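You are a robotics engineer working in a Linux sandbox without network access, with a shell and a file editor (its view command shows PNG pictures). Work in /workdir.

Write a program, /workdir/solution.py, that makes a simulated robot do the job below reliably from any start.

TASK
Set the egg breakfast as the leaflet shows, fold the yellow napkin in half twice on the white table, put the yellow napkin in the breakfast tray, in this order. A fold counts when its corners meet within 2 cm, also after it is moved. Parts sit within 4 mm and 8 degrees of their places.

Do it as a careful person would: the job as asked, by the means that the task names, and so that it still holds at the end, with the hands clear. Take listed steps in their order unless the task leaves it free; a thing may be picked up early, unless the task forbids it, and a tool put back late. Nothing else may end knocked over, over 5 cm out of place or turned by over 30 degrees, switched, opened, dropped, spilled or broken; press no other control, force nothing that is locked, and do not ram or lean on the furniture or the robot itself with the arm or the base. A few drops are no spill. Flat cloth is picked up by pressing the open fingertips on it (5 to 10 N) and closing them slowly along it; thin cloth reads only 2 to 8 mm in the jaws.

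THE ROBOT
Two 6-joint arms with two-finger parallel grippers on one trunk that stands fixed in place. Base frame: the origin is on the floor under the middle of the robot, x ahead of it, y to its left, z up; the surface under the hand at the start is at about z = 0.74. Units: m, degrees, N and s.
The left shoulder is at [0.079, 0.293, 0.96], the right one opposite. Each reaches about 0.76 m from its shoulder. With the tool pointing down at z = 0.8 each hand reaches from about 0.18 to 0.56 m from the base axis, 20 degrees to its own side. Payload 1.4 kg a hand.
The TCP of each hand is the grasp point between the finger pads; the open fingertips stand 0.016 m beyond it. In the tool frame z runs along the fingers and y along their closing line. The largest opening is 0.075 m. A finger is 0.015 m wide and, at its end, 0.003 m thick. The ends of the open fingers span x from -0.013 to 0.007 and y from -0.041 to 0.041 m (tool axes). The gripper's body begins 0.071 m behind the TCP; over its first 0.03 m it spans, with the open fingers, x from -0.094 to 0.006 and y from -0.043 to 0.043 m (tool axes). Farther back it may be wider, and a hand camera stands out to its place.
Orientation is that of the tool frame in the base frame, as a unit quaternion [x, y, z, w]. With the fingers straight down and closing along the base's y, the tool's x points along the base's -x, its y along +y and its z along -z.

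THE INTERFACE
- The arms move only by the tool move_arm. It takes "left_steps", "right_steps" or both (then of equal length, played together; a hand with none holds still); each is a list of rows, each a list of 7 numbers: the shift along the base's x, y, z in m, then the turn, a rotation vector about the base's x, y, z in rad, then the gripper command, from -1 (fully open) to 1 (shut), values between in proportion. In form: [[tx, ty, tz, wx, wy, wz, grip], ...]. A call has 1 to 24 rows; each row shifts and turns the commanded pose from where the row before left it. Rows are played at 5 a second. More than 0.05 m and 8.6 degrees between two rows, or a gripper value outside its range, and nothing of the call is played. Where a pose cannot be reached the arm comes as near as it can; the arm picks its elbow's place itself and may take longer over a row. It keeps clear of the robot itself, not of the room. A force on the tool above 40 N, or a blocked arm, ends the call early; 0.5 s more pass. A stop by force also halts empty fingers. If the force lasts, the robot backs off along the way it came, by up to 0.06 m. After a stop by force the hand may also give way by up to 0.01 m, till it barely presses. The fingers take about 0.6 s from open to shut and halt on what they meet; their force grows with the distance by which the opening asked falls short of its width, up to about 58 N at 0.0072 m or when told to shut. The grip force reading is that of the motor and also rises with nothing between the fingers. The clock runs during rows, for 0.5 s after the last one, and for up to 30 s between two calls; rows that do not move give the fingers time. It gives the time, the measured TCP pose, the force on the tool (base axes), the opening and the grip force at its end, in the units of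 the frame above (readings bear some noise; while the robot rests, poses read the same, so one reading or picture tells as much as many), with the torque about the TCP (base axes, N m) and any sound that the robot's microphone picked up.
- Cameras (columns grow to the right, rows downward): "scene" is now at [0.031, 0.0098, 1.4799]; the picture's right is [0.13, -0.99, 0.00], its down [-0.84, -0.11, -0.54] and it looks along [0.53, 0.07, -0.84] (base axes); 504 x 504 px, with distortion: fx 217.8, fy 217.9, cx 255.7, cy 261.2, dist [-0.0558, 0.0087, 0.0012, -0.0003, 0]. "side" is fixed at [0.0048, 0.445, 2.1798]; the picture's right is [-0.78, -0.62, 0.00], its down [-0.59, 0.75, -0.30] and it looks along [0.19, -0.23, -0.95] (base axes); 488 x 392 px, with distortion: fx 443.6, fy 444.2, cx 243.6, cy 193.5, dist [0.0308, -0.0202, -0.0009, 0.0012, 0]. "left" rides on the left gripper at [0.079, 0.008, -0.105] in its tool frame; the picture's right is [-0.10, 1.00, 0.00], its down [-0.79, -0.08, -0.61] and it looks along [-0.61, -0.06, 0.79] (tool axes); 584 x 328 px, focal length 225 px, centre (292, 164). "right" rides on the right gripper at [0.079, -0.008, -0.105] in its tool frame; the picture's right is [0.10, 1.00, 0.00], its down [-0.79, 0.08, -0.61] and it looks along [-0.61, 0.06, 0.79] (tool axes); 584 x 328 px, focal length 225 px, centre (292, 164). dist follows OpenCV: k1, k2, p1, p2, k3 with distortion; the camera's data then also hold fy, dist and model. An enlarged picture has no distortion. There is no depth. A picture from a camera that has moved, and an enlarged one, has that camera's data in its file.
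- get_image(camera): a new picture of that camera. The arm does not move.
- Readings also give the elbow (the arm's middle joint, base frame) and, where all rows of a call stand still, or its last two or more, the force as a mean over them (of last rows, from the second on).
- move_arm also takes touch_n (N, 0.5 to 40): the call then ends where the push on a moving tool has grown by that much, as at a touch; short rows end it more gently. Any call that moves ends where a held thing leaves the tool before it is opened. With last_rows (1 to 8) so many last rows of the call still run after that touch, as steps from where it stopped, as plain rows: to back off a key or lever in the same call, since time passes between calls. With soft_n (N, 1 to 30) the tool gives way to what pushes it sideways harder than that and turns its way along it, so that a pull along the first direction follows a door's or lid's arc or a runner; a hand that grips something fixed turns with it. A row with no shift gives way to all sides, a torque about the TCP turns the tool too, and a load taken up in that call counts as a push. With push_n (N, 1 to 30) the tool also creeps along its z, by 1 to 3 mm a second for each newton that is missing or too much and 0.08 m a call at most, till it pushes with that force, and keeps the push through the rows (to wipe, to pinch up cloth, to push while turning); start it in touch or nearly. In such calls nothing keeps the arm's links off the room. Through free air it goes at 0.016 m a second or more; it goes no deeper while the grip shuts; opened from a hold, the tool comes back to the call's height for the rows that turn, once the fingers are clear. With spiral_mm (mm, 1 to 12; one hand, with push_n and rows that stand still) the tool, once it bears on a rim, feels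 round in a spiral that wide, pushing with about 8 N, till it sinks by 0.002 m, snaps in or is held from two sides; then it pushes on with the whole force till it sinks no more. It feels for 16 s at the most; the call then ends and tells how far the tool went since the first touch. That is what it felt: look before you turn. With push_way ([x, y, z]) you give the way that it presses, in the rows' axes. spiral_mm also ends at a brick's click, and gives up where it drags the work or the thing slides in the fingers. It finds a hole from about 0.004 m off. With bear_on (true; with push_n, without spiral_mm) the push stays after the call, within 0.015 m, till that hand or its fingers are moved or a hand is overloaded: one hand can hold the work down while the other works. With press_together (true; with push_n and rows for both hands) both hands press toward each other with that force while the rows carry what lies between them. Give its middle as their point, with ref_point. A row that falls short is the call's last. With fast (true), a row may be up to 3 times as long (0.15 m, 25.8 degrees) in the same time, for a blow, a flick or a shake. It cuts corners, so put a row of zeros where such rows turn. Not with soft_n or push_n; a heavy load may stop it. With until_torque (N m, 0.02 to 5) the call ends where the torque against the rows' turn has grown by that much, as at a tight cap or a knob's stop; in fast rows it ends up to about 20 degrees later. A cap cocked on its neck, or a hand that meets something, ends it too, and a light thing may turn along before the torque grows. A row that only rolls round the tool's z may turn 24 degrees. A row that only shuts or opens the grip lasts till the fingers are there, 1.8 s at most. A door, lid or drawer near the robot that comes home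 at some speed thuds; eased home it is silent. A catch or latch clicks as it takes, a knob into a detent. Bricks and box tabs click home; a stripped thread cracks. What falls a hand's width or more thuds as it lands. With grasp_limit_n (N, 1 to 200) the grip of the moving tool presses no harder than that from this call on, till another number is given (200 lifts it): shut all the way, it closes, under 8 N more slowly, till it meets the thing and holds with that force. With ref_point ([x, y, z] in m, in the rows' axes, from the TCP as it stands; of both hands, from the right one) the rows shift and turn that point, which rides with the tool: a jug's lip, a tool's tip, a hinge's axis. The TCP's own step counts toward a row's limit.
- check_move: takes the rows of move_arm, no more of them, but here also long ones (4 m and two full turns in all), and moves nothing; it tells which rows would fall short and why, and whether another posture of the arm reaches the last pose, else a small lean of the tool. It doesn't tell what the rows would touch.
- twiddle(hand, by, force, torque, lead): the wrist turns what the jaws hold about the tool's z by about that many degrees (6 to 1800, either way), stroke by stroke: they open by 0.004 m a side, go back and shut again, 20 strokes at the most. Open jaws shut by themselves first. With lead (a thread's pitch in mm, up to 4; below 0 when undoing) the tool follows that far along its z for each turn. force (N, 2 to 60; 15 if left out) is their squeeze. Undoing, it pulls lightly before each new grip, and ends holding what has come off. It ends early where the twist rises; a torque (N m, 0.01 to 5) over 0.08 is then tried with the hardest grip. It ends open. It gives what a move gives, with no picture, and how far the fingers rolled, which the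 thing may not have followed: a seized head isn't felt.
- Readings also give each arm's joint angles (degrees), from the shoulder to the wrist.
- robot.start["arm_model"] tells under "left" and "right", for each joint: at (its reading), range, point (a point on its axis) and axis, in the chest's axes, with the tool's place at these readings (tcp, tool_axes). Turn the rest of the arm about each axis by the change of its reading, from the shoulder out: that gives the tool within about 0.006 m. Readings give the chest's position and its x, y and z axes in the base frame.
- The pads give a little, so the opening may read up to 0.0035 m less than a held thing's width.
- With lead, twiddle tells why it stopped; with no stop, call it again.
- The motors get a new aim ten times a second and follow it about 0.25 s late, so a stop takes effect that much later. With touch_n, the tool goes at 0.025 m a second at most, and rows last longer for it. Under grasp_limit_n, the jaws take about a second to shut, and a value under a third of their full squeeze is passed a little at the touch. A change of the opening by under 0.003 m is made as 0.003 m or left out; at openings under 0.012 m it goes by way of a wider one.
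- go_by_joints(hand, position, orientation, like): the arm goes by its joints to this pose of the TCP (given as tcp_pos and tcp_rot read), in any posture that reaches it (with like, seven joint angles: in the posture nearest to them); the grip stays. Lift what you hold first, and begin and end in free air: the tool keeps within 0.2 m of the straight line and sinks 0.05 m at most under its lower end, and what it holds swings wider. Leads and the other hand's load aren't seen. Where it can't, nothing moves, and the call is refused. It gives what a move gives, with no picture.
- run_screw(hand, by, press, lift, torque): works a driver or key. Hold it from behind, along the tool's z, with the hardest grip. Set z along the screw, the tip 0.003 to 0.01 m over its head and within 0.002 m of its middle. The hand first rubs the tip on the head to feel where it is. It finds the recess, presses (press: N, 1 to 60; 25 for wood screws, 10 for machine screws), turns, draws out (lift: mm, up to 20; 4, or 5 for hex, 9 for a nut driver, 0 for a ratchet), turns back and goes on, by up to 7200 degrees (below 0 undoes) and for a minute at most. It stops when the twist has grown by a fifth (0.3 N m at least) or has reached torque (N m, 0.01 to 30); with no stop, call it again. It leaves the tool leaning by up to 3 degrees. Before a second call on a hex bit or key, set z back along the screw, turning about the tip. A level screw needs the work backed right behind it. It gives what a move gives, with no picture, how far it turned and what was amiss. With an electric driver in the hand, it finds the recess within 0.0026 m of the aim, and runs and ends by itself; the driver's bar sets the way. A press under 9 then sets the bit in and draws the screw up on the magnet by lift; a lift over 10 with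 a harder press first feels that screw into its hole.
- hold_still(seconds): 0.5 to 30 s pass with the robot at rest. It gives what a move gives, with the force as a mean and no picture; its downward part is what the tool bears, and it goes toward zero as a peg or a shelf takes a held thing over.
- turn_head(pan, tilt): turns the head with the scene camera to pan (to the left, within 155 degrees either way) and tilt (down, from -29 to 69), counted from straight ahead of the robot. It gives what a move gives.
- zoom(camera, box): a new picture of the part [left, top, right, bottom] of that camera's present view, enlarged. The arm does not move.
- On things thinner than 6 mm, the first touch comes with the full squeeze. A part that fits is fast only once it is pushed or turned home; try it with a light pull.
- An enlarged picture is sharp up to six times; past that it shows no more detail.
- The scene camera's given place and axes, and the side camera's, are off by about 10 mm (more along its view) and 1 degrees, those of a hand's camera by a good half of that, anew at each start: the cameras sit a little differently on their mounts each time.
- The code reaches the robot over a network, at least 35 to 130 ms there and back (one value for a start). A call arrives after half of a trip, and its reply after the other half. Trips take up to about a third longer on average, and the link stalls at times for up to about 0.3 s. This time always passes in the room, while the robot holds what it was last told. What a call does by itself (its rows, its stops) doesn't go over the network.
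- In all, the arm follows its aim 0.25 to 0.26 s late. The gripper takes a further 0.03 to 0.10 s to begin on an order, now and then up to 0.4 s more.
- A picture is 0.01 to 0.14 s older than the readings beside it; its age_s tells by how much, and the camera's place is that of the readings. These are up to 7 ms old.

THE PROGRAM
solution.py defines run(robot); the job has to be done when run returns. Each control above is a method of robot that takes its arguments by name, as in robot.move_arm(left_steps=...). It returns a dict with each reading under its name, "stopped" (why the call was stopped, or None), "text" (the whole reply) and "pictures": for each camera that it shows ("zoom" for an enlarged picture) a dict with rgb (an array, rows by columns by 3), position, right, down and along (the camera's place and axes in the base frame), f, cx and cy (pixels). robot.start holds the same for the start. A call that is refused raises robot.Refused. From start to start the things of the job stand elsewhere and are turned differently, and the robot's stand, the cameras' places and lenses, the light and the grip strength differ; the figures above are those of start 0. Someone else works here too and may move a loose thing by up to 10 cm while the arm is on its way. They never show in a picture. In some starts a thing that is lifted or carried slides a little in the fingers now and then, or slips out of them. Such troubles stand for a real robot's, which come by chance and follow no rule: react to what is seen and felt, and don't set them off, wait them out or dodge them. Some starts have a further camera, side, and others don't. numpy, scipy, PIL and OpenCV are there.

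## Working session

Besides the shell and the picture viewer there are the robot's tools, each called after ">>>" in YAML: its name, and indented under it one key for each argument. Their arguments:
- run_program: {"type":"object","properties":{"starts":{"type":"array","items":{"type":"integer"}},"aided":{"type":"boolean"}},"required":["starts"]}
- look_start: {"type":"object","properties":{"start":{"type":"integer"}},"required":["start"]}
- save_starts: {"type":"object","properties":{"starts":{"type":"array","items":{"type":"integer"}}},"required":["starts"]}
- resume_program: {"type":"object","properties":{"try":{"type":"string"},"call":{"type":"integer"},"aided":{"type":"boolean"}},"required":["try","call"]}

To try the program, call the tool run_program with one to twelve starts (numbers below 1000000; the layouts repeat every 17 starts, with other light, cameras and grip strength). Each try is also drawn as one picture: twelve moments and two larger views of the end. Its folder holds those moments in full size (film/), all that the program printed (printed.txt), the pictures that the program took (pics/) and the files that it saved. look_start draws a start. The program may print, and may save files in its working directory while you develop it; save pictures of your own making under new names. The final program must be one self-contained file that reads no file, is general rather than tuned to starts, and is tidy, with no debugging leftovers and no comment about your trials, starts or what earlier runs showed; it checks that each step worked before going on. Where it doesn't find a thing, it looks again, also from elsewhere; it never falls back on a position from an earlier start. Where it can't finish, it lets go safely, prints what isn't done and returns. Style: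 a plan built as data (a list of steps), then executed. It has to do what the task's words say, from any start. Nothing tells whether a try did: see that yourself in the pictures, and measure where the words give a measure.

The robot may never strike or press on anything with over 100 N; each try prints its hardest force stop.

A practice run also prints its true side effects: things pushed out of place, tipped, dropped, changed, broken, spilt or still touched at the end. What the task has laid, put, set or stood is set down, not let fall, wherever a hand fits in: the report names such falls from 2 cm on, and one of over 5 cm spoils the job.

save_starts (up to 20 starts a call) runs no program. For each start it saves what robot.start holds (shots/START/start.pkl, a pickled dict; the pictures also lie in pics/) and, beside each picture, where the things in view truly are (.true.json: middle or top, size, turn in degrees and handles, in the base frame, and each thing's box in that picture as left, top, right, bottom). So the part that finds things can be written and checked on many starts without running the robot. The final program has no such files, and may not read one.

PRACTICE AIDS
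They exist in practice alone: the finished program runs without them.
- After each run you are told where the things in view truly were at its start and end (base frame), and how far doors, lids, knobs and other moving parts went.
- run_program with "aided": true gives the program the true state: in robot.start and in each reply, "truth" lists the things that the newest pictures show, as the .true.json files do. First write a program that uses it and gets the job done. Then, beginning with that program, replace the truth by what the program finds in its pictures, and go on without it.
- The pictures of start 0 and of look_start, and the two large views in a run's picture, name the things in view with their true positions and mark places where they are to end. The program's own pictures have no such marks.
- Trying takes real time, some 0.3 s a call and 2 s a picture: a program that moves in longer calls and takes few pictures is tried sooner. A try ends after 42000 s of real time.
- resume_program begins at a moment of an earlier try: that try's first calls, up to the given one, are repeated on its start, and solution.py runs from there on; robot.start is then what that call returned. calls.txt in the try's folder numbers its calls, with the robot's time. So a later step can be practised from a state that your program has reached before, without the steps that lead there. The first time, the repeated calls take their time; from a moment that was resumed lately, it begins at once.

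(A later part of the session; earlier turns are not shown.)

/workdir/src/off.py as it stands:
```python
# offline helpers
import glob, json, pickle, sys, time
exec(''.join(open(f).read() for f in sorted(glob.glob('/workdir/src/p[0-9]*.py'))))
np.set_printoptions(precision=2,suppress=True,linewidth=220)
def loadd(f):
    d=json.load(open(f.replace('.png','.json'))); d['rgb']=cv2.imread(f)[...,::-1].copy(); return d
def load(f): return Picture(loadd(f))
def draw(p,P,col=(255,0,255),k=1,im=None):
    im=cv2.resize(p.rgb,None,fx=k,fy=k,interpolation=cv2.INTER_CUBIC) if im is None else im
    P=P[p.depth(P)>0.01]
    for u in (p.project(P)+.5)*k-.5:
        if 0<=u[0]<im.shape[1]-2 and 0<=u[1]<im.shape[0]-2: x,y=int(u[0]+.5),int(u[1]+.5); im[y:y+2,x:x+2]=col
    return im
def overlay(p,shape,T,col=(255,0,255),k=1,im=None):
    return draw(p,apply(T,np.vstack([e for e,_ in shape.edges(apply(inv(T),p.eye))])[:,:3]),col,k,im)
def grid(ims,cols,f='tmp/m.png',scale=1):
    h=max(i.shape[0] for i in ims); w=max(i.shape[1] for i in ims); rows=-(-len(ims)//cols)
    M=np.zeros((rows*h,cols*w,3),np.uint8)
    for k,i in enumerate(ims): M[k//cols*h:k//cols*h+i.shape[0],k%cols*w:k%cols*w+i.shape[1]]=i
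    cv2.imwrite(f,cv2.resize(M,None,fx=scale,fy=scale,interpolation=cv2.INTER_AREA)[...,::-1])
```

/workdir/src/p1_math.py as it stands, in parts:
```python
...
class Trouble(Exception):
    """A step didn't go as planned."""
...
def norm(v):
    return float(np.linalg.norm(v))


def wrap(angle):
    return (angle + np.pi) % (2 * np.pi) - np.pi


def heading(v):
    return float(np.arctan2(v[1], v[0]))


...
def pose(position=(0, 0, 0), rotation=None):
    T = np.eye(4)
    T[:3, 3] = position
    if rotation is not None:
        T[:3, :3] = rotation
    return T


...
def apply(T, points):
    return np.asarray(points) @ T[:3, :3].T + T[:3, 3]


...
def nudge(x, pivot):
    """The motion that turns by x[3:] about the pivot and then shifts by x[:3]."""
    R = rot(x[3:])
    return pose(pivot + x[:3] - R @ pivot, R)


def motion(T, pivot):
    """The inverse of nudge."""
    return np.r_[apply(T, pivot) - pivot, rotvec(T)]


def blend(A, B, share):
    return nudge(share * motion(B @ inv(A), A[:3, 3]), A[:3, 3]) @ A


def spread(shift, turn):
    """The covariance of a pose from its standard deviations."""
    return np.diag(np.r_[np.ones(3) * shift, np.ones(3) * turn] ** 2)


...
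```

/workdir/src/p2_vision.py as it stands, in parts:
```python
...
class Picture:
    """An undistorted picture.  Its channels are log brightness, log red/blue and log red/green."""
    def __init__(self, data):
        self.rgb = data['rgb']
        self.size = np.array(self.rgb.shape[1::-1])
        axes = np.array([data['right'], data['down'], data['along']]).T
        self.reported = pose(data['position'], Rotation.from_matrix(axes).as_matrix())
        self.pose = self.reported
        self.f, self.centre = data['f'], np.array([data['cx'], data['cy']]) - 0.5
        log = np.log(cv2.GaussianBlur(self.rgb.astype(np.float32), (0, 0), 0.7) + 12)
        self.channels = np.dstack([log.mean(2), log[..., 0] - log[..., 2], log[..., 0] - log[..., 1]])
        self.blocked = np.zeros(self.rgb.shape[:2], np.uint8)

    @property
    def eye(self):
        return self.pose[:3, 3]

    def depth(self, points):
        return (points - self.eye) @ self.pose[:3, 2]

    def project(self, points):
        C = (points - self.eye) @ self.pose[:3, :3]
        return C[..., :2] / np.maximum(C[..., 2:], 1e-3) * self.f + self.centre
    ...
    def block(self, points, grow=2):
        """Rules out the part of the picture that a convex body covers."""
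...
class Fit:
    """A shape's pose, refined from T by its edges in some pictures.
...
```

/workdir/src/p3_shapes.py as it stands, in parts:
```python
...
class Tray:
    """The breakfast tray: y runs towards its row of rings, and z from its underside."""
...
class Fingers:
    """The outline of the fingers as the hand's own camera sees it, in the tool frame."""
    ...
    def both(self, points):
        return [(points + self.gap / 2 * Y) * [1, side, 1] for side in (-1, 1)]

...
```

```bash
cd /workdir; cat src/kin.py src/exp_base.py; cat src/e5.py; cat mont.py
```

```text
import numpy as np
from scipy.spatial.transform import Rotation as Rot
def unit(v):
    v=np.asarray(v,float); return v/np.linalg.norm(v)
def rotv(v): return Rot.from_rotvec(v).as_matrix()
class Kin:
    def __init__(s, m, chest):
        k=[0,1,3,4,5,6]
        s.q0=np.radians(np.array(m['at'])[k]); s.lim=np.radians(np.array(m['range'])[k])
        s.pt=np.array(m['point'])[k]+chest; s.ax=np.array([unit(a) for a in np.array(m['axis'])[k]])
        s.p0=np.array(m['tcp'])+chest; s.R0=Rot.from_matrix(np.array(m['tool_axes']).T).as_matrix()
    def fk(s,q,full=False):
        R=np.eye(3); t=np.zeros(3); P=[];A=[]
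        for i in range(6):
            P.append(R@s.pt[i]+t); A.append(R@s.ax[i])
            Ri=rotv(s.ax[i]*(q[i]-s.q0[i])); t=t+R@(s.pt[i]-Ri@s.pt[i]); R=R@Ri
        p=R@s.p0+t; R=R@s.R0
        return (p,R,np.array(P),np.array(A)) if full else (p,R)
    def ik(s,p,R,q=None,margin=np.radians(2)):
        q=s.q0.copy() if q is None else q.copy()
        for _ in range(60):
            pc,Rc,P,A=s.fk(q,True)
            e=np.r_[p-pc,0.2*Rot.from_matrix(R@Rc.T).as_rotvec()]
            if np.linalg.norm(e)<2e-4: return q,True
            J=np.vstack([np.cross(A,pc-P).T,0.2*A.T])
            d=J.T@np.linalg.solve(J@J.T+1e-4*np.eye(6),e)
            d*=min(1,0.4/np.abs(d).max())
            q=np.clip(q+d,s.lim[:,0]+margin,s.lim[:,1]-margin)
        return q,False
def tool_R(yaw,tilt):
    Rd=np.array([[-1,0,0],[0,1,0],[0,0,-1.]])
    return rotv([0,0,np.radians(yaw)])@rotv([0,-np.radians(tilt),0])@Rd
import time, pickle
np.set_printoptions(precision=4,suppress=True,linewidth=200)
class H:
    def __init__(s,robot):
        s.r=robot; s.last=robot.start; s.log=[]
        s.cmd={h:s.pose(h) for h in('left','right')}
        s.grip={'left':-1.,'right':-1.}
    def pose(s,h):
        return np.array(s.last[h+'_tcp_pos']),Rot.from_quat(s.last[h+'_tcp_rot']).as_matrix()
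    def call(s,name,**k):
        t=time.time(); r=getattr(s.r,name)(**k)
        if 'left_tcp_pos' in r: s.last=r
        s.log.append((name,k,{a:(b if a!='pictures' else {c:{x:y for x,y in d.items() if x!='rgb'} for c,d in b.items()}) for a,b in r.items()}))
        s.dt=time.time()-t
        return r
    def save(s): pickle.dump(s.log,open('log.pkl','wb'))
    def go(s,step=0.04,ang=7,n=None,hold=0,grip=None,show=True,kw={},**tg):
        N=1
        for h,(p,R) in tg.items():
            p0,R0=s.cmd[h]
            N=max(N,int(np.ceil(np.linalg.norm(np.array(p)-p0)/step)),int(np.ceil(np.degrees(Rot.from_matrix(R@R0.T).magnitude())/ang)))
        N=n or N
        rows={}
        for h,(p,R) in tg.items():
            p0,R0=s.cmd[h]
            g0=s.grip[h]; g1=g0 if grip is None else grip
            rows[h+'_steps']=[[*((np.array(p)-p0)/N),*(Rot.from_matrix(R@R0.T).as_rotvec()/N),g0+(g1-g0)*(i+1)/N] for i in range(N)]+[[0]*6+[g1]]*hold
            s.cmd[h]=(np.array(p,float),R); s.grip[h]=g1
        for i in range(0,N+hold,24):
            r=s.call('move_arm',**{k:[[float(x) for x in row] for row in v[i:i+24]] for k,v in rows.items()},**kw)
            if r['stopped']: break
        if show:
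            for h in tg: s.show(h,r)
        return r
    def show(s,h,r):
        p,R=s.pose(h)
        print(f"t={r['t']:.1f} dt={s.dt:.1f} {h[0]} p",p,'err',np.round((p-s.cmd[h][0])*1000,1),np.round(np.degrees(Rot.from_matrix(R@s.cmd[h][1].T).as_rotvec()),1),'F',r[h+'_wrist_force'],'gap',r[h+'_finger_gap'],r[h+'_gripper_force'],r['stopped'] or '',list(r.get('pictures',{})))
def thing(r,name):
    return [t for t in r['truth'] if t['name']==name]
def project(c,p):
    d=np.array(p)-c['position']; z=d@c['along']
    return c['cx']+c['f']*(d@c['right'])/z, c['cy']+c['f']*(d@c['down'])/z, z
def zoom_at(h,cam,p,half):
    c=h.r.start['pictures'][cam] if cam not in h.__dict__ else h.__dict__[cam]
    u,v,z=project(c,p); w=half*c['f']/z
    return h.call('zoom',camera=cam,box=[int(max(0,u-w)),int(max(0,v-w)),int(u+w),int(v+w)])
def nap(r):
    t=thing(r,'yellow napkin')
    if t: print('   napkin',{k:v for k,v in t[0].items() if k not in('name','box','corners')})
    return t[0] if t else None
def resync(h,hand):
    h.cmd[hand]=h.pose(hand)
def hz(h,s,p,half):
    c=h.call('get_image',camera=s)['pictures'][s] if s not in h.__dict__ else h.__dict__[s]
    h.__dict__[s]=c
    u,v,z=project(c,p); w=half*c['f']/z
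    u=np.clip(u,w*584/328,584-w*584/328); v=np.clip(v,w,328-w)
    h.call('zoom',camera=s,box=[int(u-w*584/328),int(v-w),int(u+w*584/328),int(v+w)])
def run(robot):
    h=H(robot)
    h.go(left=([0.25,0.55,0.98],tool_R(45,0)),right=([0.40,-0.48,0.93],tool_R(0,40)))
    def view(p,R,targets):
        h.go(right=(p,R),hold=1,show=False); h.__dict__.pop('right',None)
        for t,w in targets: hz(h,'right',t,w)
    view([0.42,-0.47,0.83],tool_R(15,58),[([0.43,-0.41,0.761],0.042),([0.511,-0.377,0.768],0.045),([0.561,-0.292,0.772],0.05),([0.412,-0.222,0.765],0.045)])
    h.go(right=([0.42,-0.4,0.92],tool_R(10,40)),show=False)
    view([0.38,-0.26,0.84],tool_R(5,35),[([0.331,-0.255,0.756],0.045)])
    view([0.31,-0.26,0.82],tool_R(0,0),[([0.331,-0.255,0.756],0.045)])
    view([0.33,-0.25,0.85],tool_R(80,30),[([0.331,-0.255,0.756],0.045)])
    view([0.52,-0.24,0.86],tool_R(5,55),[([0.487,-0.223,0.776],0.045),([0.562,-0.225,0.772],0.045),([0.487,-0.292,0.75],0.035)])
    h.go(right=([0.50,-0.05,0.88],tool_R(20,40)),show=False)
    view([0.58,-0.03,0.80],tool_R(5,42),[([0.595,-0.07,0.75],0.045),([0.545,-0.03,0.755],0.03)])
    view([0.52,-0.03,0.82],tool_R(30,15),[([0.595,-0.04,0.75],0.06),([0.545,-0.03,0.755],0.03)])
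    view([0.52,-0.03,0.81],tool_R(75,25),[([0.595,-0.04,0.75],0.06),([0.545,-0.03,0.755],0.03)])
    h.save()
import sys
from PIL import Image, ImageDraw
def mont(files, out, cols, scale=1.0, label=True):
    ims=[Image.open(f).convert('RGB') for f in files]
    w=int(max(i.width for i in ims)*scale); h=int(max(i.height for i in ims)*scale)
    rows=(len(ims)+cols-1)//cols
    M=Image.new('RGB',(w*cols,h*rows))
    for k,(i,f) in enumerate(zip(ims,files)):
        i=i.resize((int(i.width*scale),int(i.height*scale)),Image.LANCZOS)
        if label:
            d=ImageDraw.Draw(i); t='/'.join(f.split('/')[-3:]).replace('/pics','').replace('.png','')
            d.rectangle([0,0,6*len(t)+4,12],fill=(0,0,0)); d.text((2,0),t,fill=(255,255,0))
        M.paste(i,((k%cols)*w,(k//cols)*h))
    M.save(out)
if __name__=='__main__':
    mont(sys.argv[4:],sys.argv[1],int(sys.argv[2]),float(sys.argv[3]))
```

View /workdir/tmp/m.png

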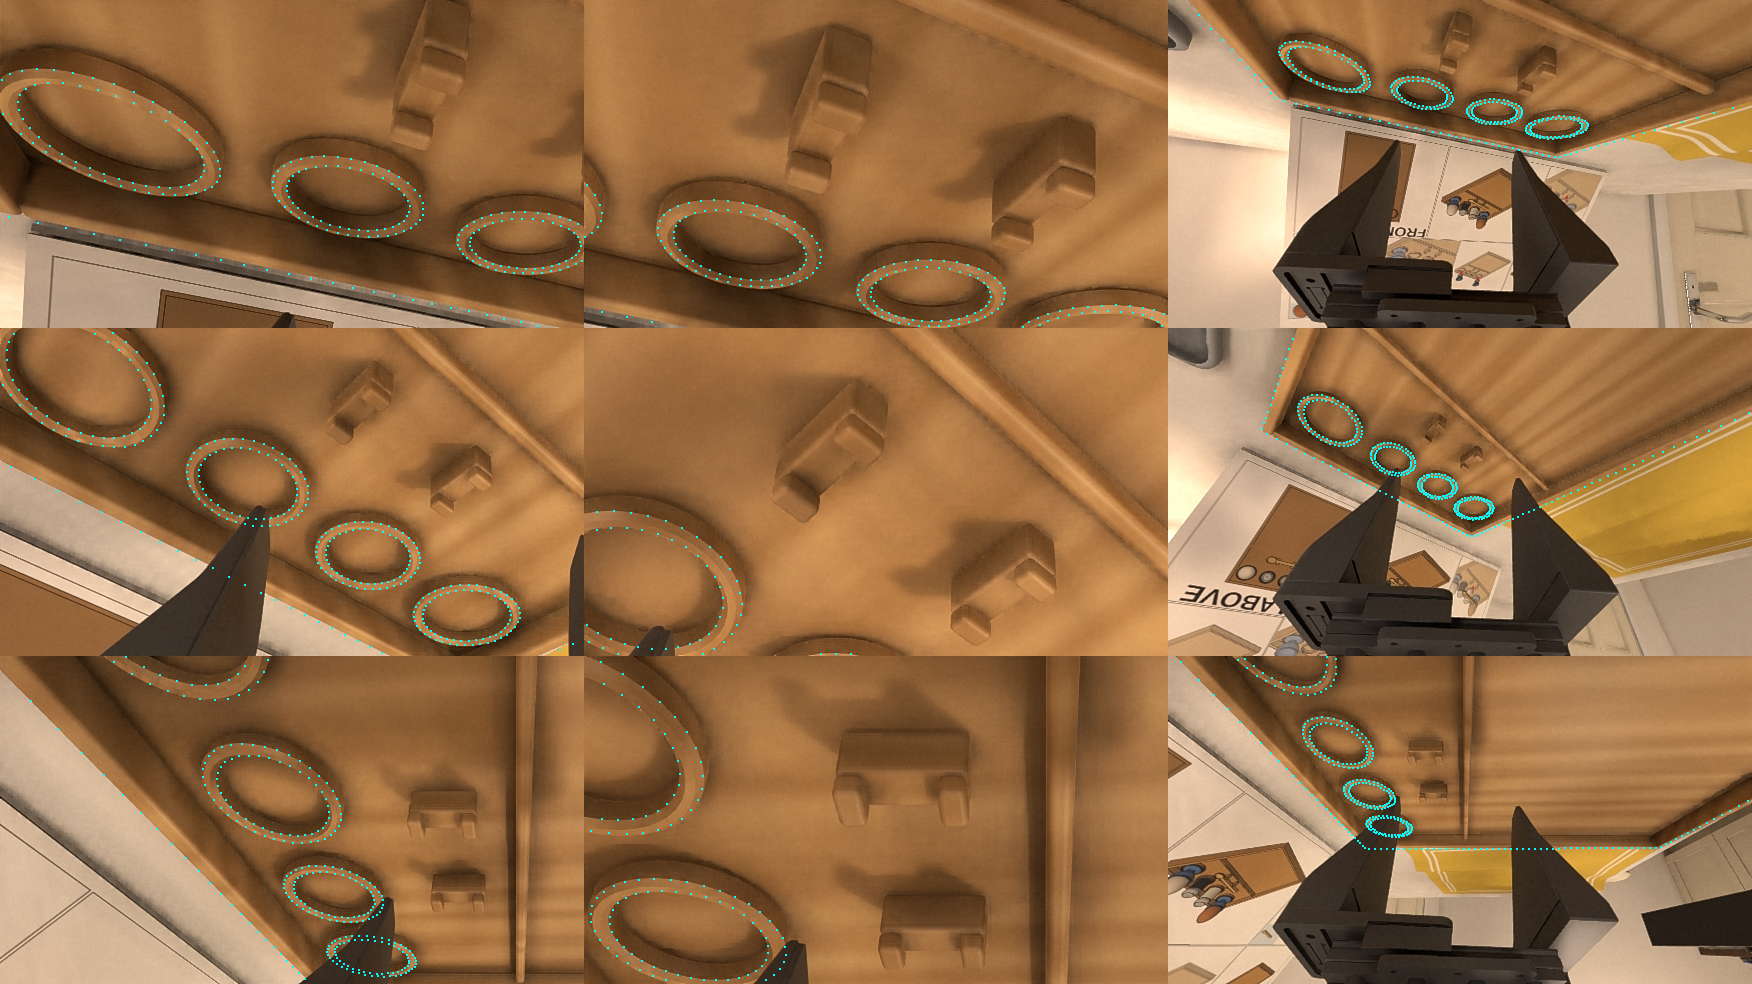

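View /workdir/start0/pics/000_scene.png

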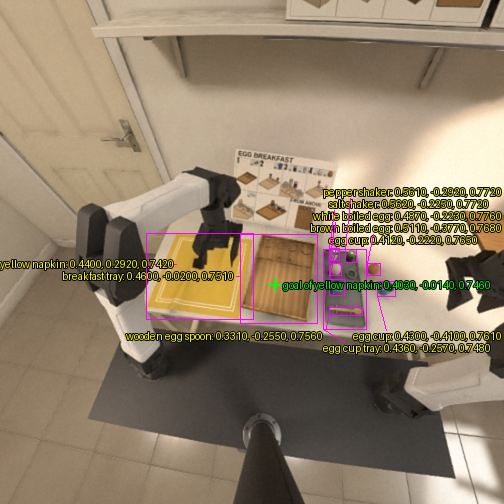

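```bash
cd /workdir; cat > tmp/k.py <<'E'
exec(open('src/off.py').read())
np.set_printoptions(precision=4)
s=pickle.load(open('shots/0/start.pkl','rb'))
for h in ('left','right'):
    m=s['arm_model'][h]
    for k,v in m.items(): print(h,k,v)
print([k for k in s])
log=pickle.load(open('runs/006_start0/log.pkl','rb'))
print(len(log)); 
for n,k,r in log[:8]: print(n,{a:(b if 'steps' not in a else len(b)) for a,b in k.items()},r.get('right_joint angles'))
print(log[0][2]['text'] if 'text' in log[0][2] else log[0][2].keys())
E
python3 tmp/k.py
```

```text
left at [20.25, 19.19, 0.0, 87.23, 73.25, 89.47, 20.14]
left range [[-148.0, 173.0], [-88.0, 118.0], [0.0, 0.0], [2.0, 175.0], [-88.0, 88.0], [2.0, 178.0], [-118.0, 118.0]]
left point [[0.06, 0.3, -0.0409], [0.0788, 0.2931, 0.0], [0.0788, 0.2931, 0.0], [0.1602, 0.263, 0.2493], [0.3965, 0.1758, 0.2376], [0.434, 0.162, 0.1639], [0.397, 0.1753, 0.1284]]
left axis [[0.0, 0.0, -1.0], [0.3462, 0.9382, 0.0], [0.0, 0.0, 0.0], [0.3462, 0.9382, 0.0], [0.3462, 0.9382, 0.0], [0.9382, -0.3462, 0.0058], [-0.0023, 0.0106, 0.9999]]
left slides [False, False, False, False, False, False, False]
left tcp [0.3533, 0.174, -0.0027]
left tool_axes [[-1.0, 0.0019, -0.0023], [0.002, 0.9999, -0.0106], [0.0023, -0.0106, -0.9999]]
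right at [-33.44, 4.75, 0.0, 92.04, 82.75, 90.53, -33.24]
right range [[-148.0, 173.0], [-88.0, 118.0], [0.0, 0.0], [2.0, 175.0], [-88.0, 88.0], [2.0, 178.0], [-118.0, 118.0]]
right point [[0.06, -0.3, -0.0409], [0.0767, -0.311, 0.0], [0.0767, -0.311, 0.0], [0.0949, -0.323, 0.2631], [0.3039, -0.461, 0.2937], [0.3373, -0.4831, 0.22], [0.3044, -0.4618, 0.1844]]
right axis [[0.0, 0.0, 1.0], [0.551, 0.8345, 0.0], [0.0, 0.0, 0.0], [0.551, 0.8345, 0.0], [0.551, 0.8345, 0.0], [-0.8345, 0.551, -0.0081], [0.0016, -0.0122, -0.9999]]
right slides [False, False, False, False, False, False, False]
right tcp [0.2606, -0.4632, 0.0533]
right tool_axes [[-1.0, 0.0035, -0.0017], [0.0036, 0.9999, -0.0122], [0.0016, -0.0122, -0.9999]]
['stopped', 'text', 't', 'left_tcp_pos', 'left_tcp_rot', 'left_wrist_force', 'left_torque', 'left_finger_gap', 'left_gripper_force', 'left_joint angles', 'left_elbow', 'right_tcp_pos', 'right_tcp_rot', 'right_wrist_force', 'right_torque', 'right_finger_gap', 'right_gripper_force', 'right_joint angles', 'right_elbow', 'chest position', 'chest axes', 'head pan, tilt', 'pictures', 'arm_model']
70
move_arm {'left_steps': 10, 'right_steps': 10} [-51.5, 18.0, 0.0, 83.4, 78.9, 90.6, -7.4]
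zoom {'camera': 'scene', 'box': [220, 213, 334, 327]} None
zoom {'camera': 'scene', 'box': [290, 220, 407, 336]} None
zoom {'camera': 'scene', 'box': [225, 137, 330, 242]} None
move_arm {'right_steps': 15} [13.8, 15.4, 0.0, 94.7, 57.3, 61.9, -49.9]
get_image {'camera': 'right'} None
move_arm {'right_steps': 4} [32.1, 15.2, 0.0, 104.9, 31.8, 80.2, -37.0]
get_image {'camera': 'right'} None
t: 2.6
left_tcp_pos: [0.2484, 0.5502, 0.9788]
left_tcp_rot: [-0.383, 0.924, 0.001, 0.001]
left_wrist_force: [-3.9, -6.9, -3.7]
left_torque: [0.08, -0.06, 0.03]
left_finger_gap: 0.0039
left_gripper_force: 0.0
left_joint angles: [-52.0, 18.5, 0.0, 83.3, 78.0, 90.1, -7.0]
left_elbow: [0.1241, 0.3818, 1.2099]
right_tcp_pos: [0.2465, -0.5461, 0.9815]
right_tcp_rot: [0.375, 0.927, -0.004, -0.005]
right_wrist_force: [-3.6, 4.8, -2.4]
right_torque: [-0.02, 0.05, 0.06]
right_finger_gap: 0.0039
right_gripper_force: 0.0
right_joint angles: [-51.5, 18.0, 0.0, 83.4, 78.9, 90.6, -7.4]
right_elbow: [0.1228, -0.38, 1.2111]
left joints allow a turn about the tool's z of: [110.0, -130.0]
right joints allow a turn about the tool's z of: [130.0, -110.0]
chest position: [0.0001, 0.0, 0.9599]
chest axes: [[1.0, 0.0, 0.0], [0.0, 1.0, 0.0], [0.0, 0.0, 1.0]]
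head pan, tilt: [7.3, 57.4]
```

```bash
cd /workdir; cat > src/p4_robot.py <<'E'

# ---------------------------------------------------------------- the robot

OPEN = 75 * MM


class Arm:
    """One arm's kinematics and readings, and the aim that its soft joints need to reach a pose."""
    UPPER, FORE, WRIST, HAND = 0.264, np.array([0.245, 0, 0.06]), 0.074, np.array([0.044, 0, 0.1664])
    FLANGE = np.array([[0, 0, 1.0], [0, 1, 0], [-1, 0, 0]])
    LOW, HIGH = np.radians([[-140, -85, 6, -86, -86, -114], [140, 114, 158, 86, 86, 114]])
    FRICTION = np.radians([0.3, 0.85, 0.6, 0.5, 0.35, 0.4])
    BACKLASH = np.radians([0.15, 0, 0, 0, 0, 0])

    def __init__(self, side, start):
        self.side, self.sign = side, 1 if side == 'left' else -1
        self.base = np.array(start['chest position']) + [0.06, 0.3 * self.sign, 0]
        self.errors = np.zeros(9)
        self.way, self.opening = np.zeros(6), OPEN
        self.lag = np.c_[np.zeros(6), self.FRICTION]
        self.doubt = np.array([np.diag([f, f / 4]) ** 2 for f in self.FRICTION])
        self.read(start)
        self.aim = self.reading
        self.mount = inv(self.reading) @ Picture(start['pictures'][side]).reported

    def read(self, reply):
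        turn = Rotation.from_quat(reply[self.side + '_tcp_rot']).as_matrix()
        self.reading = pose(reply[self.side + '_tcp_pos'], turn)
        self.q = self.inverse(self.reading)
        self.gap = reply[self.side + '_finger_gap']
        self.force = np.array(reply[self.side + '_wrist_force'])

    def links(self, q):
        """The elbow, the wrist's two joints and the tool's pose."""
        plane = rot(q[0] * Z)
        elbow = self.base + plane @ (0.02 * X + self.UPPER * rot(q[1] * Y) @ Z)
        knuckle = elbow + plane @ rot((q[1] + q[2] - np.pi / 2) * Y) @ self.FORE
        hand = plane @ rot((q[1] + q[2] + q[3] - np.pi / 2) * Y)
        wrist = knuckle + self.WRIST * hand[:, 0]
        R = hand @ rot(q[4] * Z) @ rot(q[5] * X) @ self.FLANGE
        return elbow, knuckle, wrist, pose(wrist + R @ self.HAND, R)

    def forward(self, q):
        return self.links(q)[3]

    def inverse(self, T):
        """The joint angles for a pose; beyond the arm's reach its elbow is over the limit."""
        wrist = apply(T, -self.HAND) - self.base
        swing = heading(wrist)
        M = rot(-swing * Z) @ T[:3, :3] @ self.FLANGE.T
        pitch = np.arctan2(-M[2, 0], M[0, 0])
        out = np.hypot(wrist[0], wrist[1]) - 0.02 - self.WRIST * np.cos(pitch)
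        up = wrist[2] + self.WRIST * np.sin(pitch)
        fore = norm(self.FORE)
        bend = np.arccos(np.clip((out ** 2 + up ** 2 - self.UPPER ** 2 - fore ** 2) / (2 * self.UPPER * fore), -1, 1))
        shoulder = np.arctan2(out, up) - np.arctan2(fore * np.sin(bend), self.UPPER + fore * np.cos(bend))
        elbow = np.pi - bend - np.arctan2(self.FORE[2], self.FORE[0])
        elbow = bend + np.arctan2(self.FORE[2], self.FORE[0])
        return np.array([swing, shoulder, elbow, wrap(pitch + np.pi / 2 - shoulder - elbow),
                         np.arcsin(np.clip(M[1, 0], -1, 1)), np.arctan2(-M[1, 2], M[1, 1])])
E
cat > tmp/k.py <<'E'
exec(open('src/off.py').read())
np.set_printoptions(precision=4)
s=pickle.load(open('shots/0/start.pkl','rb'))
A={h:Arm(h,s) for h in ('left','right')}
log=pickle.load(open('runs/006_start0/log.pkl','rb'))
for n,k,r in log[::7]:
    if 'right_tcp_pos' in r:
        for h,a in A.items():
            a.read(r); print(h,np.degrees(a.q).round(1),r[h+'_joint angles'],motion(a.forward(a.q)@inv(a.reading),a.reading[:3,3])*1000)
print({k:v for k,v in s['pictures']['right'].items() if k!='rgb'})
for i in range(4):
    s=pickle.load(open(f'shots/{i}/start.pkl','rb')); print(Arm('right',s).mount[:3].ravel())
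E
python3 tmp/k.py
```

```text
left [52.  18.6 83.1 78.2  0.   7. ] [-52.0, 18.5, 0.0, 83.3, 78.0, 90.1, -7.0] [-0. -0.  0. -0.  0.  0.]
right [-51.4  18.   83.4  78.9  -0.7  -7.4] [-51.5, 18.0, 0.0, 83.4, 78.9, 90.6, -7.4] [ 0. -0.  0. -0. -0.  0.]
left [52.2 18.5 83.  78.   0.   7. ] [-52.1, 18.5, 0.0, 83.1, 78.0, 90.1, -7.0] [ 0.  0.  0. -0.  0. -0.]
right [27.2 23.7 86.6 57.3 12.1 17.6] [27.2, 23.7, 0.0, 86.7, 57.2, 77.8, 17.6] [-0. -0.  0. -0.  0.  0.]
left [52.2 18.5 83.  78.  -0.   7. ] [-52.1, 18.6, 0.0, 83.0, 78.0, 90.1, -7.0] [-0. -0. -0. -0.  0.  0.]
right [ 64.5  35.4  77.9  66.6 -37.6  88.5] [64.5, 35.5, 0.0, 77.7, 66.6, 127.6, 88.4] [ 0.  0.  0. -0. -0.  0.]
left [52.2 18.6 82.9 78.  -0.   7. ] [-52.1, 18.6, 0.0, 82.9, 78.0, 90.0, -7.1] [-0. -0.  0. -0.  0. -0.]
right [ 20.6  17.9 107.3  30.8  23.3 -67.1] [20.7, 18.0, 0.0, 107.3, 30.7, 66.8, -67.0] [ 0. -0.  0.  0. -0. -0.]
left [-43.3  37.7  70.1  65.2  10.9 -41.5] [43.3, 37.7, 0.0, 70.1, 65.1, 101.0, 41.5] [ 0. -0.  0. -0. -0.  0.]
right [-51.7  18.5  82.4  78.6   0.3  -7.1] [-51.6, 18.6, 0.0, 82.4, 78.6, 89.8, -7.1] [-0.  0.  0.  0.  0. -0.]
left [-33.8  53.6  51.1  66.6 -18.   19. ] [33.7, 53.7, 0.0, 51.0, 66.6, 72.0, -19.1] [-0.  0.  0. -0.  0.  0.]
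right [-51.7  18.6  82.3  78.6   0.3  -7.1] [-51.6, 18.6, 0.0, 82.3, 78.6, 89.8, -7.1] [-0.  0. -0.  0.  0.  0.]
{'position': array([ 0.1809, -0.4687,  1.1172]), 'right': array([-0.0944,  0.9955, -0.0122]), 'down': array([0.7868, 0.0822, 0.6118]), 'along': array([ 0.6101,  0.0482, -0.7909]), 'f': 224.8, 'cx': 292.0, 'cy': 164.0, 'age_s': 0.031}
[ 0.0984 -0.7876 -0.6082  0.0798  0.9951  0.078   0.0601 -0.0073  0.0001 -0.6112  0.7915 -0.104 ]
[ 0.0976 -0.7868 -0.6095  0.0802  0.9952  0.0767  0.0603 -0.0087 -0.0007 -0.6124  0.7905 -0.1037]
[ 0.0983 -0.787  -0.6091  0.0799  0.9952  0.0772  0.0609 -0.0076 -0.0009 -0.6122  0.7907 -0.1039]
[ 0.0947 -0.7875 -0.609   0.0796  0.9955  0.0746  0.0584 -0.0087 -0.0006 -0.6118  0.791  -0.1039]
```

```bash
cd /workdir; cat > src/p4_robot.py <<'E'

# ---------------------------------------------------------------- the robot

OPEN = 75 * MM


class Arm:
    """One arm's kinematics and readings, and the aim that its soft joints need to reach a pose."""
    UPPER, FORE, WRIST, HAND = 0.264, np.array([0.245, 0, 0.06]), 0.074, np.array([0.044, 0, 0.1664])
    FLANGE = np.array([[0, 0, 1.0], [0, 1, 0], [-1, 0, 0]])
    LOW, HIGH = np.radians([[-140, -85, 6, -86, -86, -114], [140, 114, 158, 86, 86, 114]])
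    FRICTION = np.radians([0.3, 0.85, 0.6, 0.5, 0.35, 0.4])
    BACKLASH = np.radians([0.15, 0, 0, 0, 0, 0])

    def __init__(self, side, start):
        self.side, self.sign = side, 1 if side == 'left' else -1
        self.base = np.array(start['chest position']) + [0.06, 0.3 * self.sign, 0]
        self.errors = np.zeros(9)
        self.read(start)
        self.aim, self.goal, self.way, self.opening = self.reading, self.q, np.zeros(6), OPEN
        self.lag = np.c_[np.zeros(6), self.FRICTION]
        self.doubt = np.array([np.diag([f, f / 4]) ** 2 for f in self.FRICTION])
        self.mount = inv(self.reading) @ Picture(start['pictures'][side]).reported

    def read(self, reply):
        turn = Rotation.from_quat(reply[self.side + '_tcp_rot']).as_matrix()
        self.reading = pose(reply[self.side + '_tcp_pos'], turn)
        self.q = self.inverse(self.reading)
        self.gap = reply[self.side + '_finger_gap']
        self.force = np.array(reply[self.side + '_wrist_force'])

    def links(self, q):
        """The places of the elbow and of the wrist's two joints, and the tool's pose."""
        plane = rot(q[0] * Z)
        elbow = self.base + plane @ (0.02 * X + self.UPPER * rot(q[1] * Y) @ Z)
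        knuckle = elbow + plane @ rot((q[1] + q[2] - np.pi / 2) * Y) @ self.FORE
        hand = plane @ rot((q[1] + q[2] + q[3] - np.pi / 2) * Y)
        wrist = knuckle + self.WRIST * hand[:, 0]
        R = hand @ rot(q[4] * Z) @ rot(q[5] * X) @ self.FLANGE
        return elbow, knuckle, wrist, pose(wrist + R @ self.HAND, R)

    def forward(self, q):
        return self.links(q)[3]

    def inverse(self, T):
        """The joint angles for a pose; beyond the arm's reach the elbow is over its limit."""
        wrist = apply(T, -self.HAND) - self.base
        swing = heading(wrist)
        M = rot(-swing * Z) @ T[:3, :3] @ self.FLANGE.T
        pitch = np.arctan2(-M[2, 0], M[0, 0])
        out = np.hypot(wrist[0], wrist[1]) - 0.02 - self.WRIST * np.cos(pitch)
        up = wrist[2] + self.WRIST * np.sin(pitch)
        fore = norm(self.FORE)
        bend = np.arccos(np.clip((out ** 2 + up ** 2 - self.UPPER ** 2 - fore ** 2) / (2 * self.UPPER * fore), -1, 1))
        shoulder = np.arctan2(out, up) - np.arctan2(fore * np.sin(bend), self.UPPER + fore * np.cos(bend))
        elbow = np.pi - bend - np.arctan2(self.FORE[0], self.FORE[2]) + np.pi / 2
        elbow = bend + np.arctan2(self.FORE[2], self.FORE[0])
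        return np.array([swing, shoulder, elbow, wrap(pitch + np.pi / 2 - shoulder - elbow),
                         np.arcsin(np.clip(M[1, 0], -1, 1)), np.arctan2(-M[1, 2], M[1, 1])])
E
python3 - <<'E'
import numpy as np
print(np.degrees(np.arctan2(.06,.245)))
E
```

```text
13.76078511179124
```

```bash
cd /workdir; cat > src/p4_robot.py <<'E'

# ---------------------------------------------------------------- the robot

OPEN = 75 * MM


class Arm:
    """One arm's kinematics and readings, and the aim that its soft joints need to reach a pose."""
    UPPER, FORE, WRIST, HAND = 0.264, np.array([0.245, 0, 0.06]), 0.074, np.array([0.044, 0, 0.1664])
    FLANGE = np.array([[0, 0, 1.0], [0, 1, 0], [-1, 0, 0]])
    LOW, HIGH = np.radians([[-140, -85, 24, -86, -86, -115], [140, 114, 165, 86, 86, 115]])
    FRICTION = np.radians([0.3, 0.85, 0.6, 0.5, 0.35, 0.4])
    BACKLASH = np.radians([0.15, 0, 0, 0, 0, 0])

    def __init__(self, side, start):
        self.side, self.sign = side, 1 if side == 'left' else -1
        self.base = np.array(start['chest position']) + [0.06, 0.3 * self.sign, 0]
        self.errors = np.zeros(9)
        self.read(start)
        self.aim, self.goal, self.way, self.opening = self.reading, self.q, np.zeros(6), OPEN
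        self.lag = np.c_[np.zeros(6), self.FRICTION]
        self.doubt = np.array([np.diag([f, f / 4]) ** 2 for f in self.FRICTION])
        self.mount = inv(self.reading) @ Picture(start['pictures'][side]).reported

    def read(self, reply):
        turn = Rotation.from_quat(reply[self.side + '_tcp_rot']).as_matrix()
        self.reading = pose(reply[self.side + '_tcp_pos'], turn)
        self.q = self.inverse(self.reading)
        self.gap = reply[self.side + '_finger_gap']
        self.force = np.array(reply[self.side + '_wrist_force'])

    def links(self, q):
        """The places of the elbow and of the wrist's two joints, and the tool's pose."""
        plane = rot(q[0] * Z)
        elbow = self.base + plane @ (0.02 * X + self.UPPER * rot(q[1] * Y) @ Z)
        knuckle = elbow + plane @ rot((q[1] + q[2] - np.pi / 2) * Y) @ self.FORE
        hand = plane @ rot((q[1] + q[2] + q[3] - np.pi / 2) * Y)
        wrist = knuckle + self.WRIST * hand[:, 0]
        R = hand @ rot(q[4] * Z) @ rot(q[5] * X) @ self.FLANGE
        return elbow, knuckle, wrist, pose(wrist + R @ self.HAND, R)

    def forward(self, q):
        return self.links(q)[3]

    def inverse(self, T):
        """The joint angles for a pose; beyond the arm's reach the elbow is under its limit."""
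        wrist = apply(T, -self.HAND) - self.base
        swing = heading(wrist)
        M = rot(-swing * Z) @ T[:3, :3] @ self.FLANGE.T
        pitch = np.arctan2(-M[2, 0], M[0, 0])
        out = np.hypot(wrist[0], wrist[1]) - 0.02 - self.WRIST * np.cos(pitch)
        up = wrist[2] + self.WRIST * np.sin(pitch)
        fore = norm(self.FORE)
        bend = np.arccos(np.clip((out ** 2 + up ** 2 - self.UPPER ** 2 - fore ** 2) / (2 * self.UPPER * fore), -1, 1))
        shoulder = np.arctan2(out, up) - np.arctan2(fore * np.sin(bend), self.UPPER + fore * np.cos(bend))
        elbow = bend + np.arctan2(self.FORE[2], self.FORE[0])
        return np.array([swing, shoulder, elbow, wrap(pitch + np.pi / 2 - shoulder - elbow),
                         np.arcsin(np.clip(M[1, 0], -1, 1)), np.arctan2(-M[1, 2], M[1, 1])])

    def slip(self, q, errors):
        """How far the links stand from the motors' angles: by a fixed offset and by their weight."""
        upper, fore, hand = np.sin(q[1]), np.sin(q[1] + q[2] - 0.24), np.sin(q[1] + q[2] + q[3])
        return errors[:6] + np.r_[0, errors[6:] * [upper + 0.6 * fore, fore + 0.4 * hand, hand], 0, 0]

    def true(self, errors):
        return self.forward(self.q + self.slip(self.q, errors) - self.way * self.BACKLASH)

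    @property
    def pose(self):
        return self.true(self.errors)

    def joints(self, T):
        """The motor angles that bring the tool truly to a pose."""
        q = self.inverse(T)
        return q - self.slip(q, self.errors)

    def margin(self, T):
        """How far the joints stay from their limits at a pose; below zero it is out of reach."""
        q = self.joints(T)
        return float(np.minimum(q - self.LOW, self.HIGH - q).min())

    def line(self, T, speed=0.12, start=None):
        """Poses, one for each row, that ease along the straight line to T."""
        start = self.target if start is None else start
        step = motion(T @ inv(start), start[:3, 3])
        return [blend(start, T, s) for s in eased(max(norm(step[:3]), 0.25 * norm(step[3:])), speed)]

    def sweep(self, T, speed=0.16):
        """Poses that ease to T by an even turn of all joints."""
        a, b = self.inverse(self.target), self.inverse(T)
        length = max(norm(T[:3, 3] - self.target[:3, 3]), np.abs((b - a) * [0.45, 0.4, 0.35, 0.25, 0.25, 0.25]).max())
        return [self.forward(a + s * (b - a)) for s in eased(length, speed)]

    @property
    def target(self):
        """The true pose that the arm was last sent to."""
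        return self.forward(self.goal + self.slip(self.goal, self.errors) - self.way * self.BACKLASH)

    def aim_at(self, T):
        """The pose to command: each joint is aimed past its goal by as much as it trails."""
        q = self.joints(T)
        moves = np.abs(q + self.way * self.BACKLASH - self.goal) > 0.03 * DEG
        self.way = np.where(moves, np.sign(q + self.way * self.BACKLASH - self.goal), self.way)
        self.goal = np.where(moves, q + self.way * self.BACKLASH, self.goal)
        return self.forward(self.goal + self.lag[:, 0] + self.way * self.lag[:, 1])

    def learn(self, before):
        """Updates the joints' lags after a free move from the angles `before`."""
        trailing = self.inverse(self.aim) - self.q
        travel = norm(self.q - before)
        for j, way in enumerate(self.way):
            self.doubt[j] += np.diag([0.3, 0.15]) ** 2 * self.FRICTION[j] ** 2 * (0.05 + min(travel, 1))
            h = np.array([1, way])
            noise = 0.06 * DEG if way else self.FRICTION[j]
            gain = self.doubt[j] @ h / (h @ self.doubt[j] @ h + noise ** 2)
            self.lag[j] += gain * (trailing[j] - h @ self.lag[j])
            self.doubt[j] -= np.outer(gain, h @ self.doubt[j])
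        self.lag[:, 1] = np.clip(self.lag[:, 1], 0.3 * self.FRICTION, 2.5 * self.FRICTION)

    def lose_track(self):
        """Guesses the command after the robot has changed it by itself."""
        self.goal = self.q
        self.aim = self.forward(self.q + self.way * self.lag[:, 1])
        self.lag[:, 0] = 0
        self.doubt[:, 0, 0] += (2 * self.FRICTION) ** 2


def eased(length, speed):
    """The shares of a way that are done after each row, with a soft start and end."""
    n = max(1, int(np.ceil(5 * length / speed + min(2.0, length / (3 * MM)) - 1)))
    rates = np.minimum(np.minimum(np.arange(n) + 1, n - np.arange(n)), 2.5)
    return np.cumsum(rates) / rates.sum()


def grip_command(opening):
    return float(np.clip(1 - 2 * opening / OPEN, -1, 1))


class Body:
    """Both arms and the cameras."""

    def __init__(self, robot):
        self.robot = robot
        self.left, self.right = self.arms = [Arm(side, robot.start) for side in ('left', 'right')]
        self.lenses = dict(robot.start['pictures'])

    def call(self, control, **arguments):
        reply = getattr(self.robot, control)(**arguments)
        for arm in self.arms:
            arm.read(reply)
        return reply

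    def play(self, aims, openings=None, **options):
        """Commands the aims, a list of poses for each arm, row by row.  Returns the last reply."""
        rows = {arm: [] for arm in aims}
        for k in range(max(map(len, aims.values()))):
            steps = {}
            for arm, path in aims.items():
                aim = path[min(k, len(path) - 1)]
                steps[arm], arm.aim = motion(aim @ inv(arm.aim), arm.aim[:3, 3]), aim
                if openings and arm in openings:
                    arm.opening = openings[arm][min(k, len(openings[arm]) - 1)]
            parts = 1 + int(max(max(norm(s[:3]) / 0.049, norm(s[3:]) / (8.4 * DEG)) for s in steps.values()))
            for arm, step in steps.items():
                rows[arm] += [[*(step / parts).tolist(), grip_command(arm.opening)]] * parts
        count = len(next(iter(rows.values())))
        size = int(np.ceil(count / np.ceil(count / 24)))
        for k in range(0, count, size):
            reply = self.call('move_arm', **{arm.side + '_steps': r[k:k + size] for arm, r in rows.items()}, **options)
            if reply['stopped']:
                for arm in aims:
                    arm.lose_track()
                break
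        return reply

    def move(self, paths, openings=None, rest=0, free=True, **options):
        """Takes the tools along true poses.  Only a move through free air teaches the joints' lags."""
        before = {arm: arm.q for arm in paths}
        for arm, path in paths.items():
            if arm.margin(path[-1]) < -1.5 * DEG:
                raise Trouble(f'the {arm.side} arm cannot reach there')
        aims = {arm: [arm.aim_at(T) for T in path + path[-1:] * rest] for arm, path in paths.items()}
        reply = self.play(aims, openings, **options)
        if reply['stopped'] and free:
            raise Trouble('a move was stopped: ' + str(reply['stopped']))
        for arm in paths:
            if free:
                arm.learn(before[arm])
        return reply

    def settle(self, targets, within=0.6 * MM, tries=4):
        """Corrects the tools until they rest at their targets."""
        for _ in range(tries):
            off = {arm: T for arm, T in targets.items() if norm(arm.pose[:3, 3] - T[:3, 3]) > within}
            if not off:
                break
            for arm in off:
                arm.goal = arm.q
            self.move({arm: [T] for arm, T in off.items()}, rest=1)

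    def grip(self, arm, opening, rows=1, **options):
        """Changes the opening evenly over so many rows."""
        openings = np.linspace(min(arm.opening, OPEN), opening, rows + 1)[1:]
        return self.play({arm: [arm.aim] * rows}, {arm: openings}, **options)

    def picture(self, camera, box=None):
        """The camera's whole picture, or an enlarged part of it."""
        if box is None:
            return Picture(self.robot.get_image(camera=camera)['pictures'][camera])
        return Picture(self.robot.zoom(camera=camera, box=[int(round(v)) for v in box])['pictures']['zoom'])
E
cat > src/p5_belief.py <<'E'

# ---------------------------------------------------------------- calibration

class Belief:
    """A Kalman filter over the tray's pose and the errors of the cameras' mounts and of the arms."""
    SCENE, TRAY = slice(0, 6), slice(6, 9)
    JOINTS, MOUNT = {'left': slice(9, 18), 'right': slice(24, 33)}, {'left': slice(18, 24), 'right': slice(33, 39)}

    def __init__(self, body):
        self.body = body
        arm = [*np.radians([0.8, 0.8, 1, 2, 2, 2, 0.3, 0.6, 0.3]), 2.5 * MM, 2.5 * MM, 6 * MM, *[6e-3] * 3]
        self.x = np.zeros(39)
        self.P = np.diag(np.r_[7 * MM, 7 * MM, 15 * MM, [0.8 * DEG] * 3, 0, 0, 0, arm, arm] ** 2)

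    @property
    def tray(self):
        return self.tray_at(self.x)

    def tray_at(self, x):
        east, north, turn = x[self.TRAY]
        return pose([east, north, TABLE], rot(turn * Z))

    def put_tray(self, T, shift=8 * MM, turn=3 * DEG):
        """Forgets where the tray was, and takes T as the new guess."""
        self.x[self.TRAY] = T[0, 3], T[1, 3], heading(T[:, 0])
        self.P[self.TRAY], self.P[:, self.TRAY] = 0, 0
        self.P[self.TRAY, self.TRAY] = np.diag([shift, shift, turn]) ** 2

    def mount(self, arm, x):
        return arm.mount @ nudge(x[self.MOUNT[arm.side]], np.zeros(3))

    def camera(self, arm, x):
        """The true pose of an arm's camera or, with no arm, of the scene camera."""
        if arm is None:
            return Picture.placed(self.body.lenses['scene']) @ nudge(x[self.SCENE], np.zeros(3))
        return arm.true(x[self.JOINTS[arm.side]]) @ self.mount(arm, x)

    def look(self, arm=None, around=None):
        """A picture with its true pose: the whole view, or one enlarged to hold the points `around`."""
        name = arm.side if arm else 'scene'
        lens, camera = self.body.lenses[name], self.camera(arm, self.x)
        picture = self.body.picture(name, None if around is None else frame(lens, apply(inv(camera), around)))
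        picture.pose = camera
        if arm:
            fingers = Fingers(arm.gap)
            for part in fingers.both(fingers.HULL) + fingers.both(fingers.ROOT):
                picture.block(apply(arm.pose, part), 4 * picture.f / lens['f'])
        return picture

    def observe(self, pictures, shape, relative, slack, within, pivot=None, least=0.3):
        """Fits a shape whose pose in the camera's frame is relative(x), and learns from a good fit."""
        camera = pictures[0].pose
        T = camera @ relative(self.x)
        pivot = T[:3, 3] if pivot is None else pivot
        H = np.array([motion(camera @ relative(self.x + dx) @ inv(T), pivot) for dx in 1e-5 * np.eye(39)]).T / 1e-5
        S = H @ self.P @ H.T + slack
        fit = Fit(shape, pictures, T, S, within, pivot)
        if fit.support < least or fit.count < 20 or fit.strain > 60:
            return None
        gain = self.P @ H.T @ np.linalg.inv(S)
        self.x += gain @ fit.x
        self.P -= gain @ (S - fit.covariance) @ gain.T
        for arm in self.body.arms:
            arm.errors = self.x[self.JOINTS[arm.side]].copy()
        return fit

    def see_tray(self, arm, pictures, within, shape=Tray()):
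        """Learns from pictures of the tray, and corrects their poses by it."""
        slack = spread(1.2 * MM, 0.2 * DEG) if arm else spread(0.6 * MM, 0.15 * DEG)
        fit = self.observe(pictures, shape, lambda x: inv(self.camera(arm, x)) @ self.tray_at(x), slack, within)
        if fit:
            for picture in pictures:
                picture.pose = self.tray @ inv(fit.pose) @ picture.pose
        return fit

    def see_fingers(self, arm, picture):
        """Learns from the fingers' outline how the hand's camera is mounted."""
        blocked, picture.blocked = picture.blocked, np.zeros_like(picture.blocked)
        fit = self.observe([picture], Fingers(arm.gap), lambda x: inv(self.mount(arm, x)),
                           spread(0.3 * MM, 0.1 * DEG), 8 * MM)
        picture.pose, picture.blocked = self.camera(arm, self.x), blocked
        return fit


def frame(lens, points):
    """The box of a camera's picture, in its own proportions, that holds points of the camera's frame."""
    size = np.array(lens['rgb'].shape[1::-1], float)
    pixels = points[:, :2] / np.maximum(points[:, 2:], 0.02) * lens['f'] + [lens['cx'], lens['cy']]
    low, high = np.clip(pixels.min(0), 0, size), np.clip(pixels.max(0), 0, size)
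    half = size * max(((high - low) / size).max(), 1 / 6) / 2
    middle = np.clip((low + high) / 2, half, size - half)
    return np.r_[middle - half, middle + half]
E
python3 - <<'E'
import re
f='/workdir/src/p2_vision.py'; s=open(f).read()
s=s.replace("""        axes = np.array([data['right'], data['down'], data['along']]).T
        self.reported = pose(data['position'], Rotation.from_matrix(axes).as_matrix())
        self.pose = self.reported
""","""        self.pose = self.placed(data)
""")
s=s.replace("""    @property
    def eye(self):""","""    @staticmethod
    def placed(data):
        \"\"\"The camera's pose as the robot gives it.\"\"\"
        axes = np.array([data['right'], data['down'], data['along']]).T
        return pose(data['position'], Rotation.from_matrix(axes).as_matrix())

    @property
    def eye(self):""")
open(f,'w').write(s)
f='/workdir/src/p4_robot.py'; s=open(f).read()
s=s.replace("Picture(start['pictures'][side]).reported","Picture.placed(start['pictures'][side])")
open(f,'w').write(s)
E
cat runs/006_start0/pics/002_*.json; echo; cat shots/0/pics/*scene.json | head -40 | tr -d '\n '; ls shots/0 shots/0/pics runs/006_start0/pics | head -30
```

```text
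{"position": [0.031, 0.0098, 1.4799], "right": [0.1263, -0.992, 0.0], "down": [-0.8361, -0.1064, -0.5382], "along": [0.5339, 0.068, -0.8428], "f": 952.6, "cx": 157.2, "cy": 213.1, "age_s": 0.04}
{"position":[0.031,0.0098,1.4799],"right":[0.1266,-0.992,0.0],"down":[-0.836,-0.1067,-0.5382],"along":[0.5338,0.0681,-0.8428],"f":217.8,"cx":255.7,"cy":261.2,"fy":217.9,"dist":[-0.0558,0.0087,0.0012,-0.0003,0],"model":"radial","age_s":0.024}runs/006_start0/pics:
000_left.json
000_left.png
000_right.json
000_right.png
000_scene.json
000_scene.png
000_side.json
000_side.png
002_zoom.json
002_zoom.png
003_zoom.json
003_zoom.png
004_zoom.json
004_zoom.png
007_right.json
007_right.png
009_right.json
009_right.png
011_right.json
011_right.png
014_right.json
014_right.png
016_right.json
016_right.png
018_right.json
018_right.png
020_right.json
020_right.png
023_right.json
```

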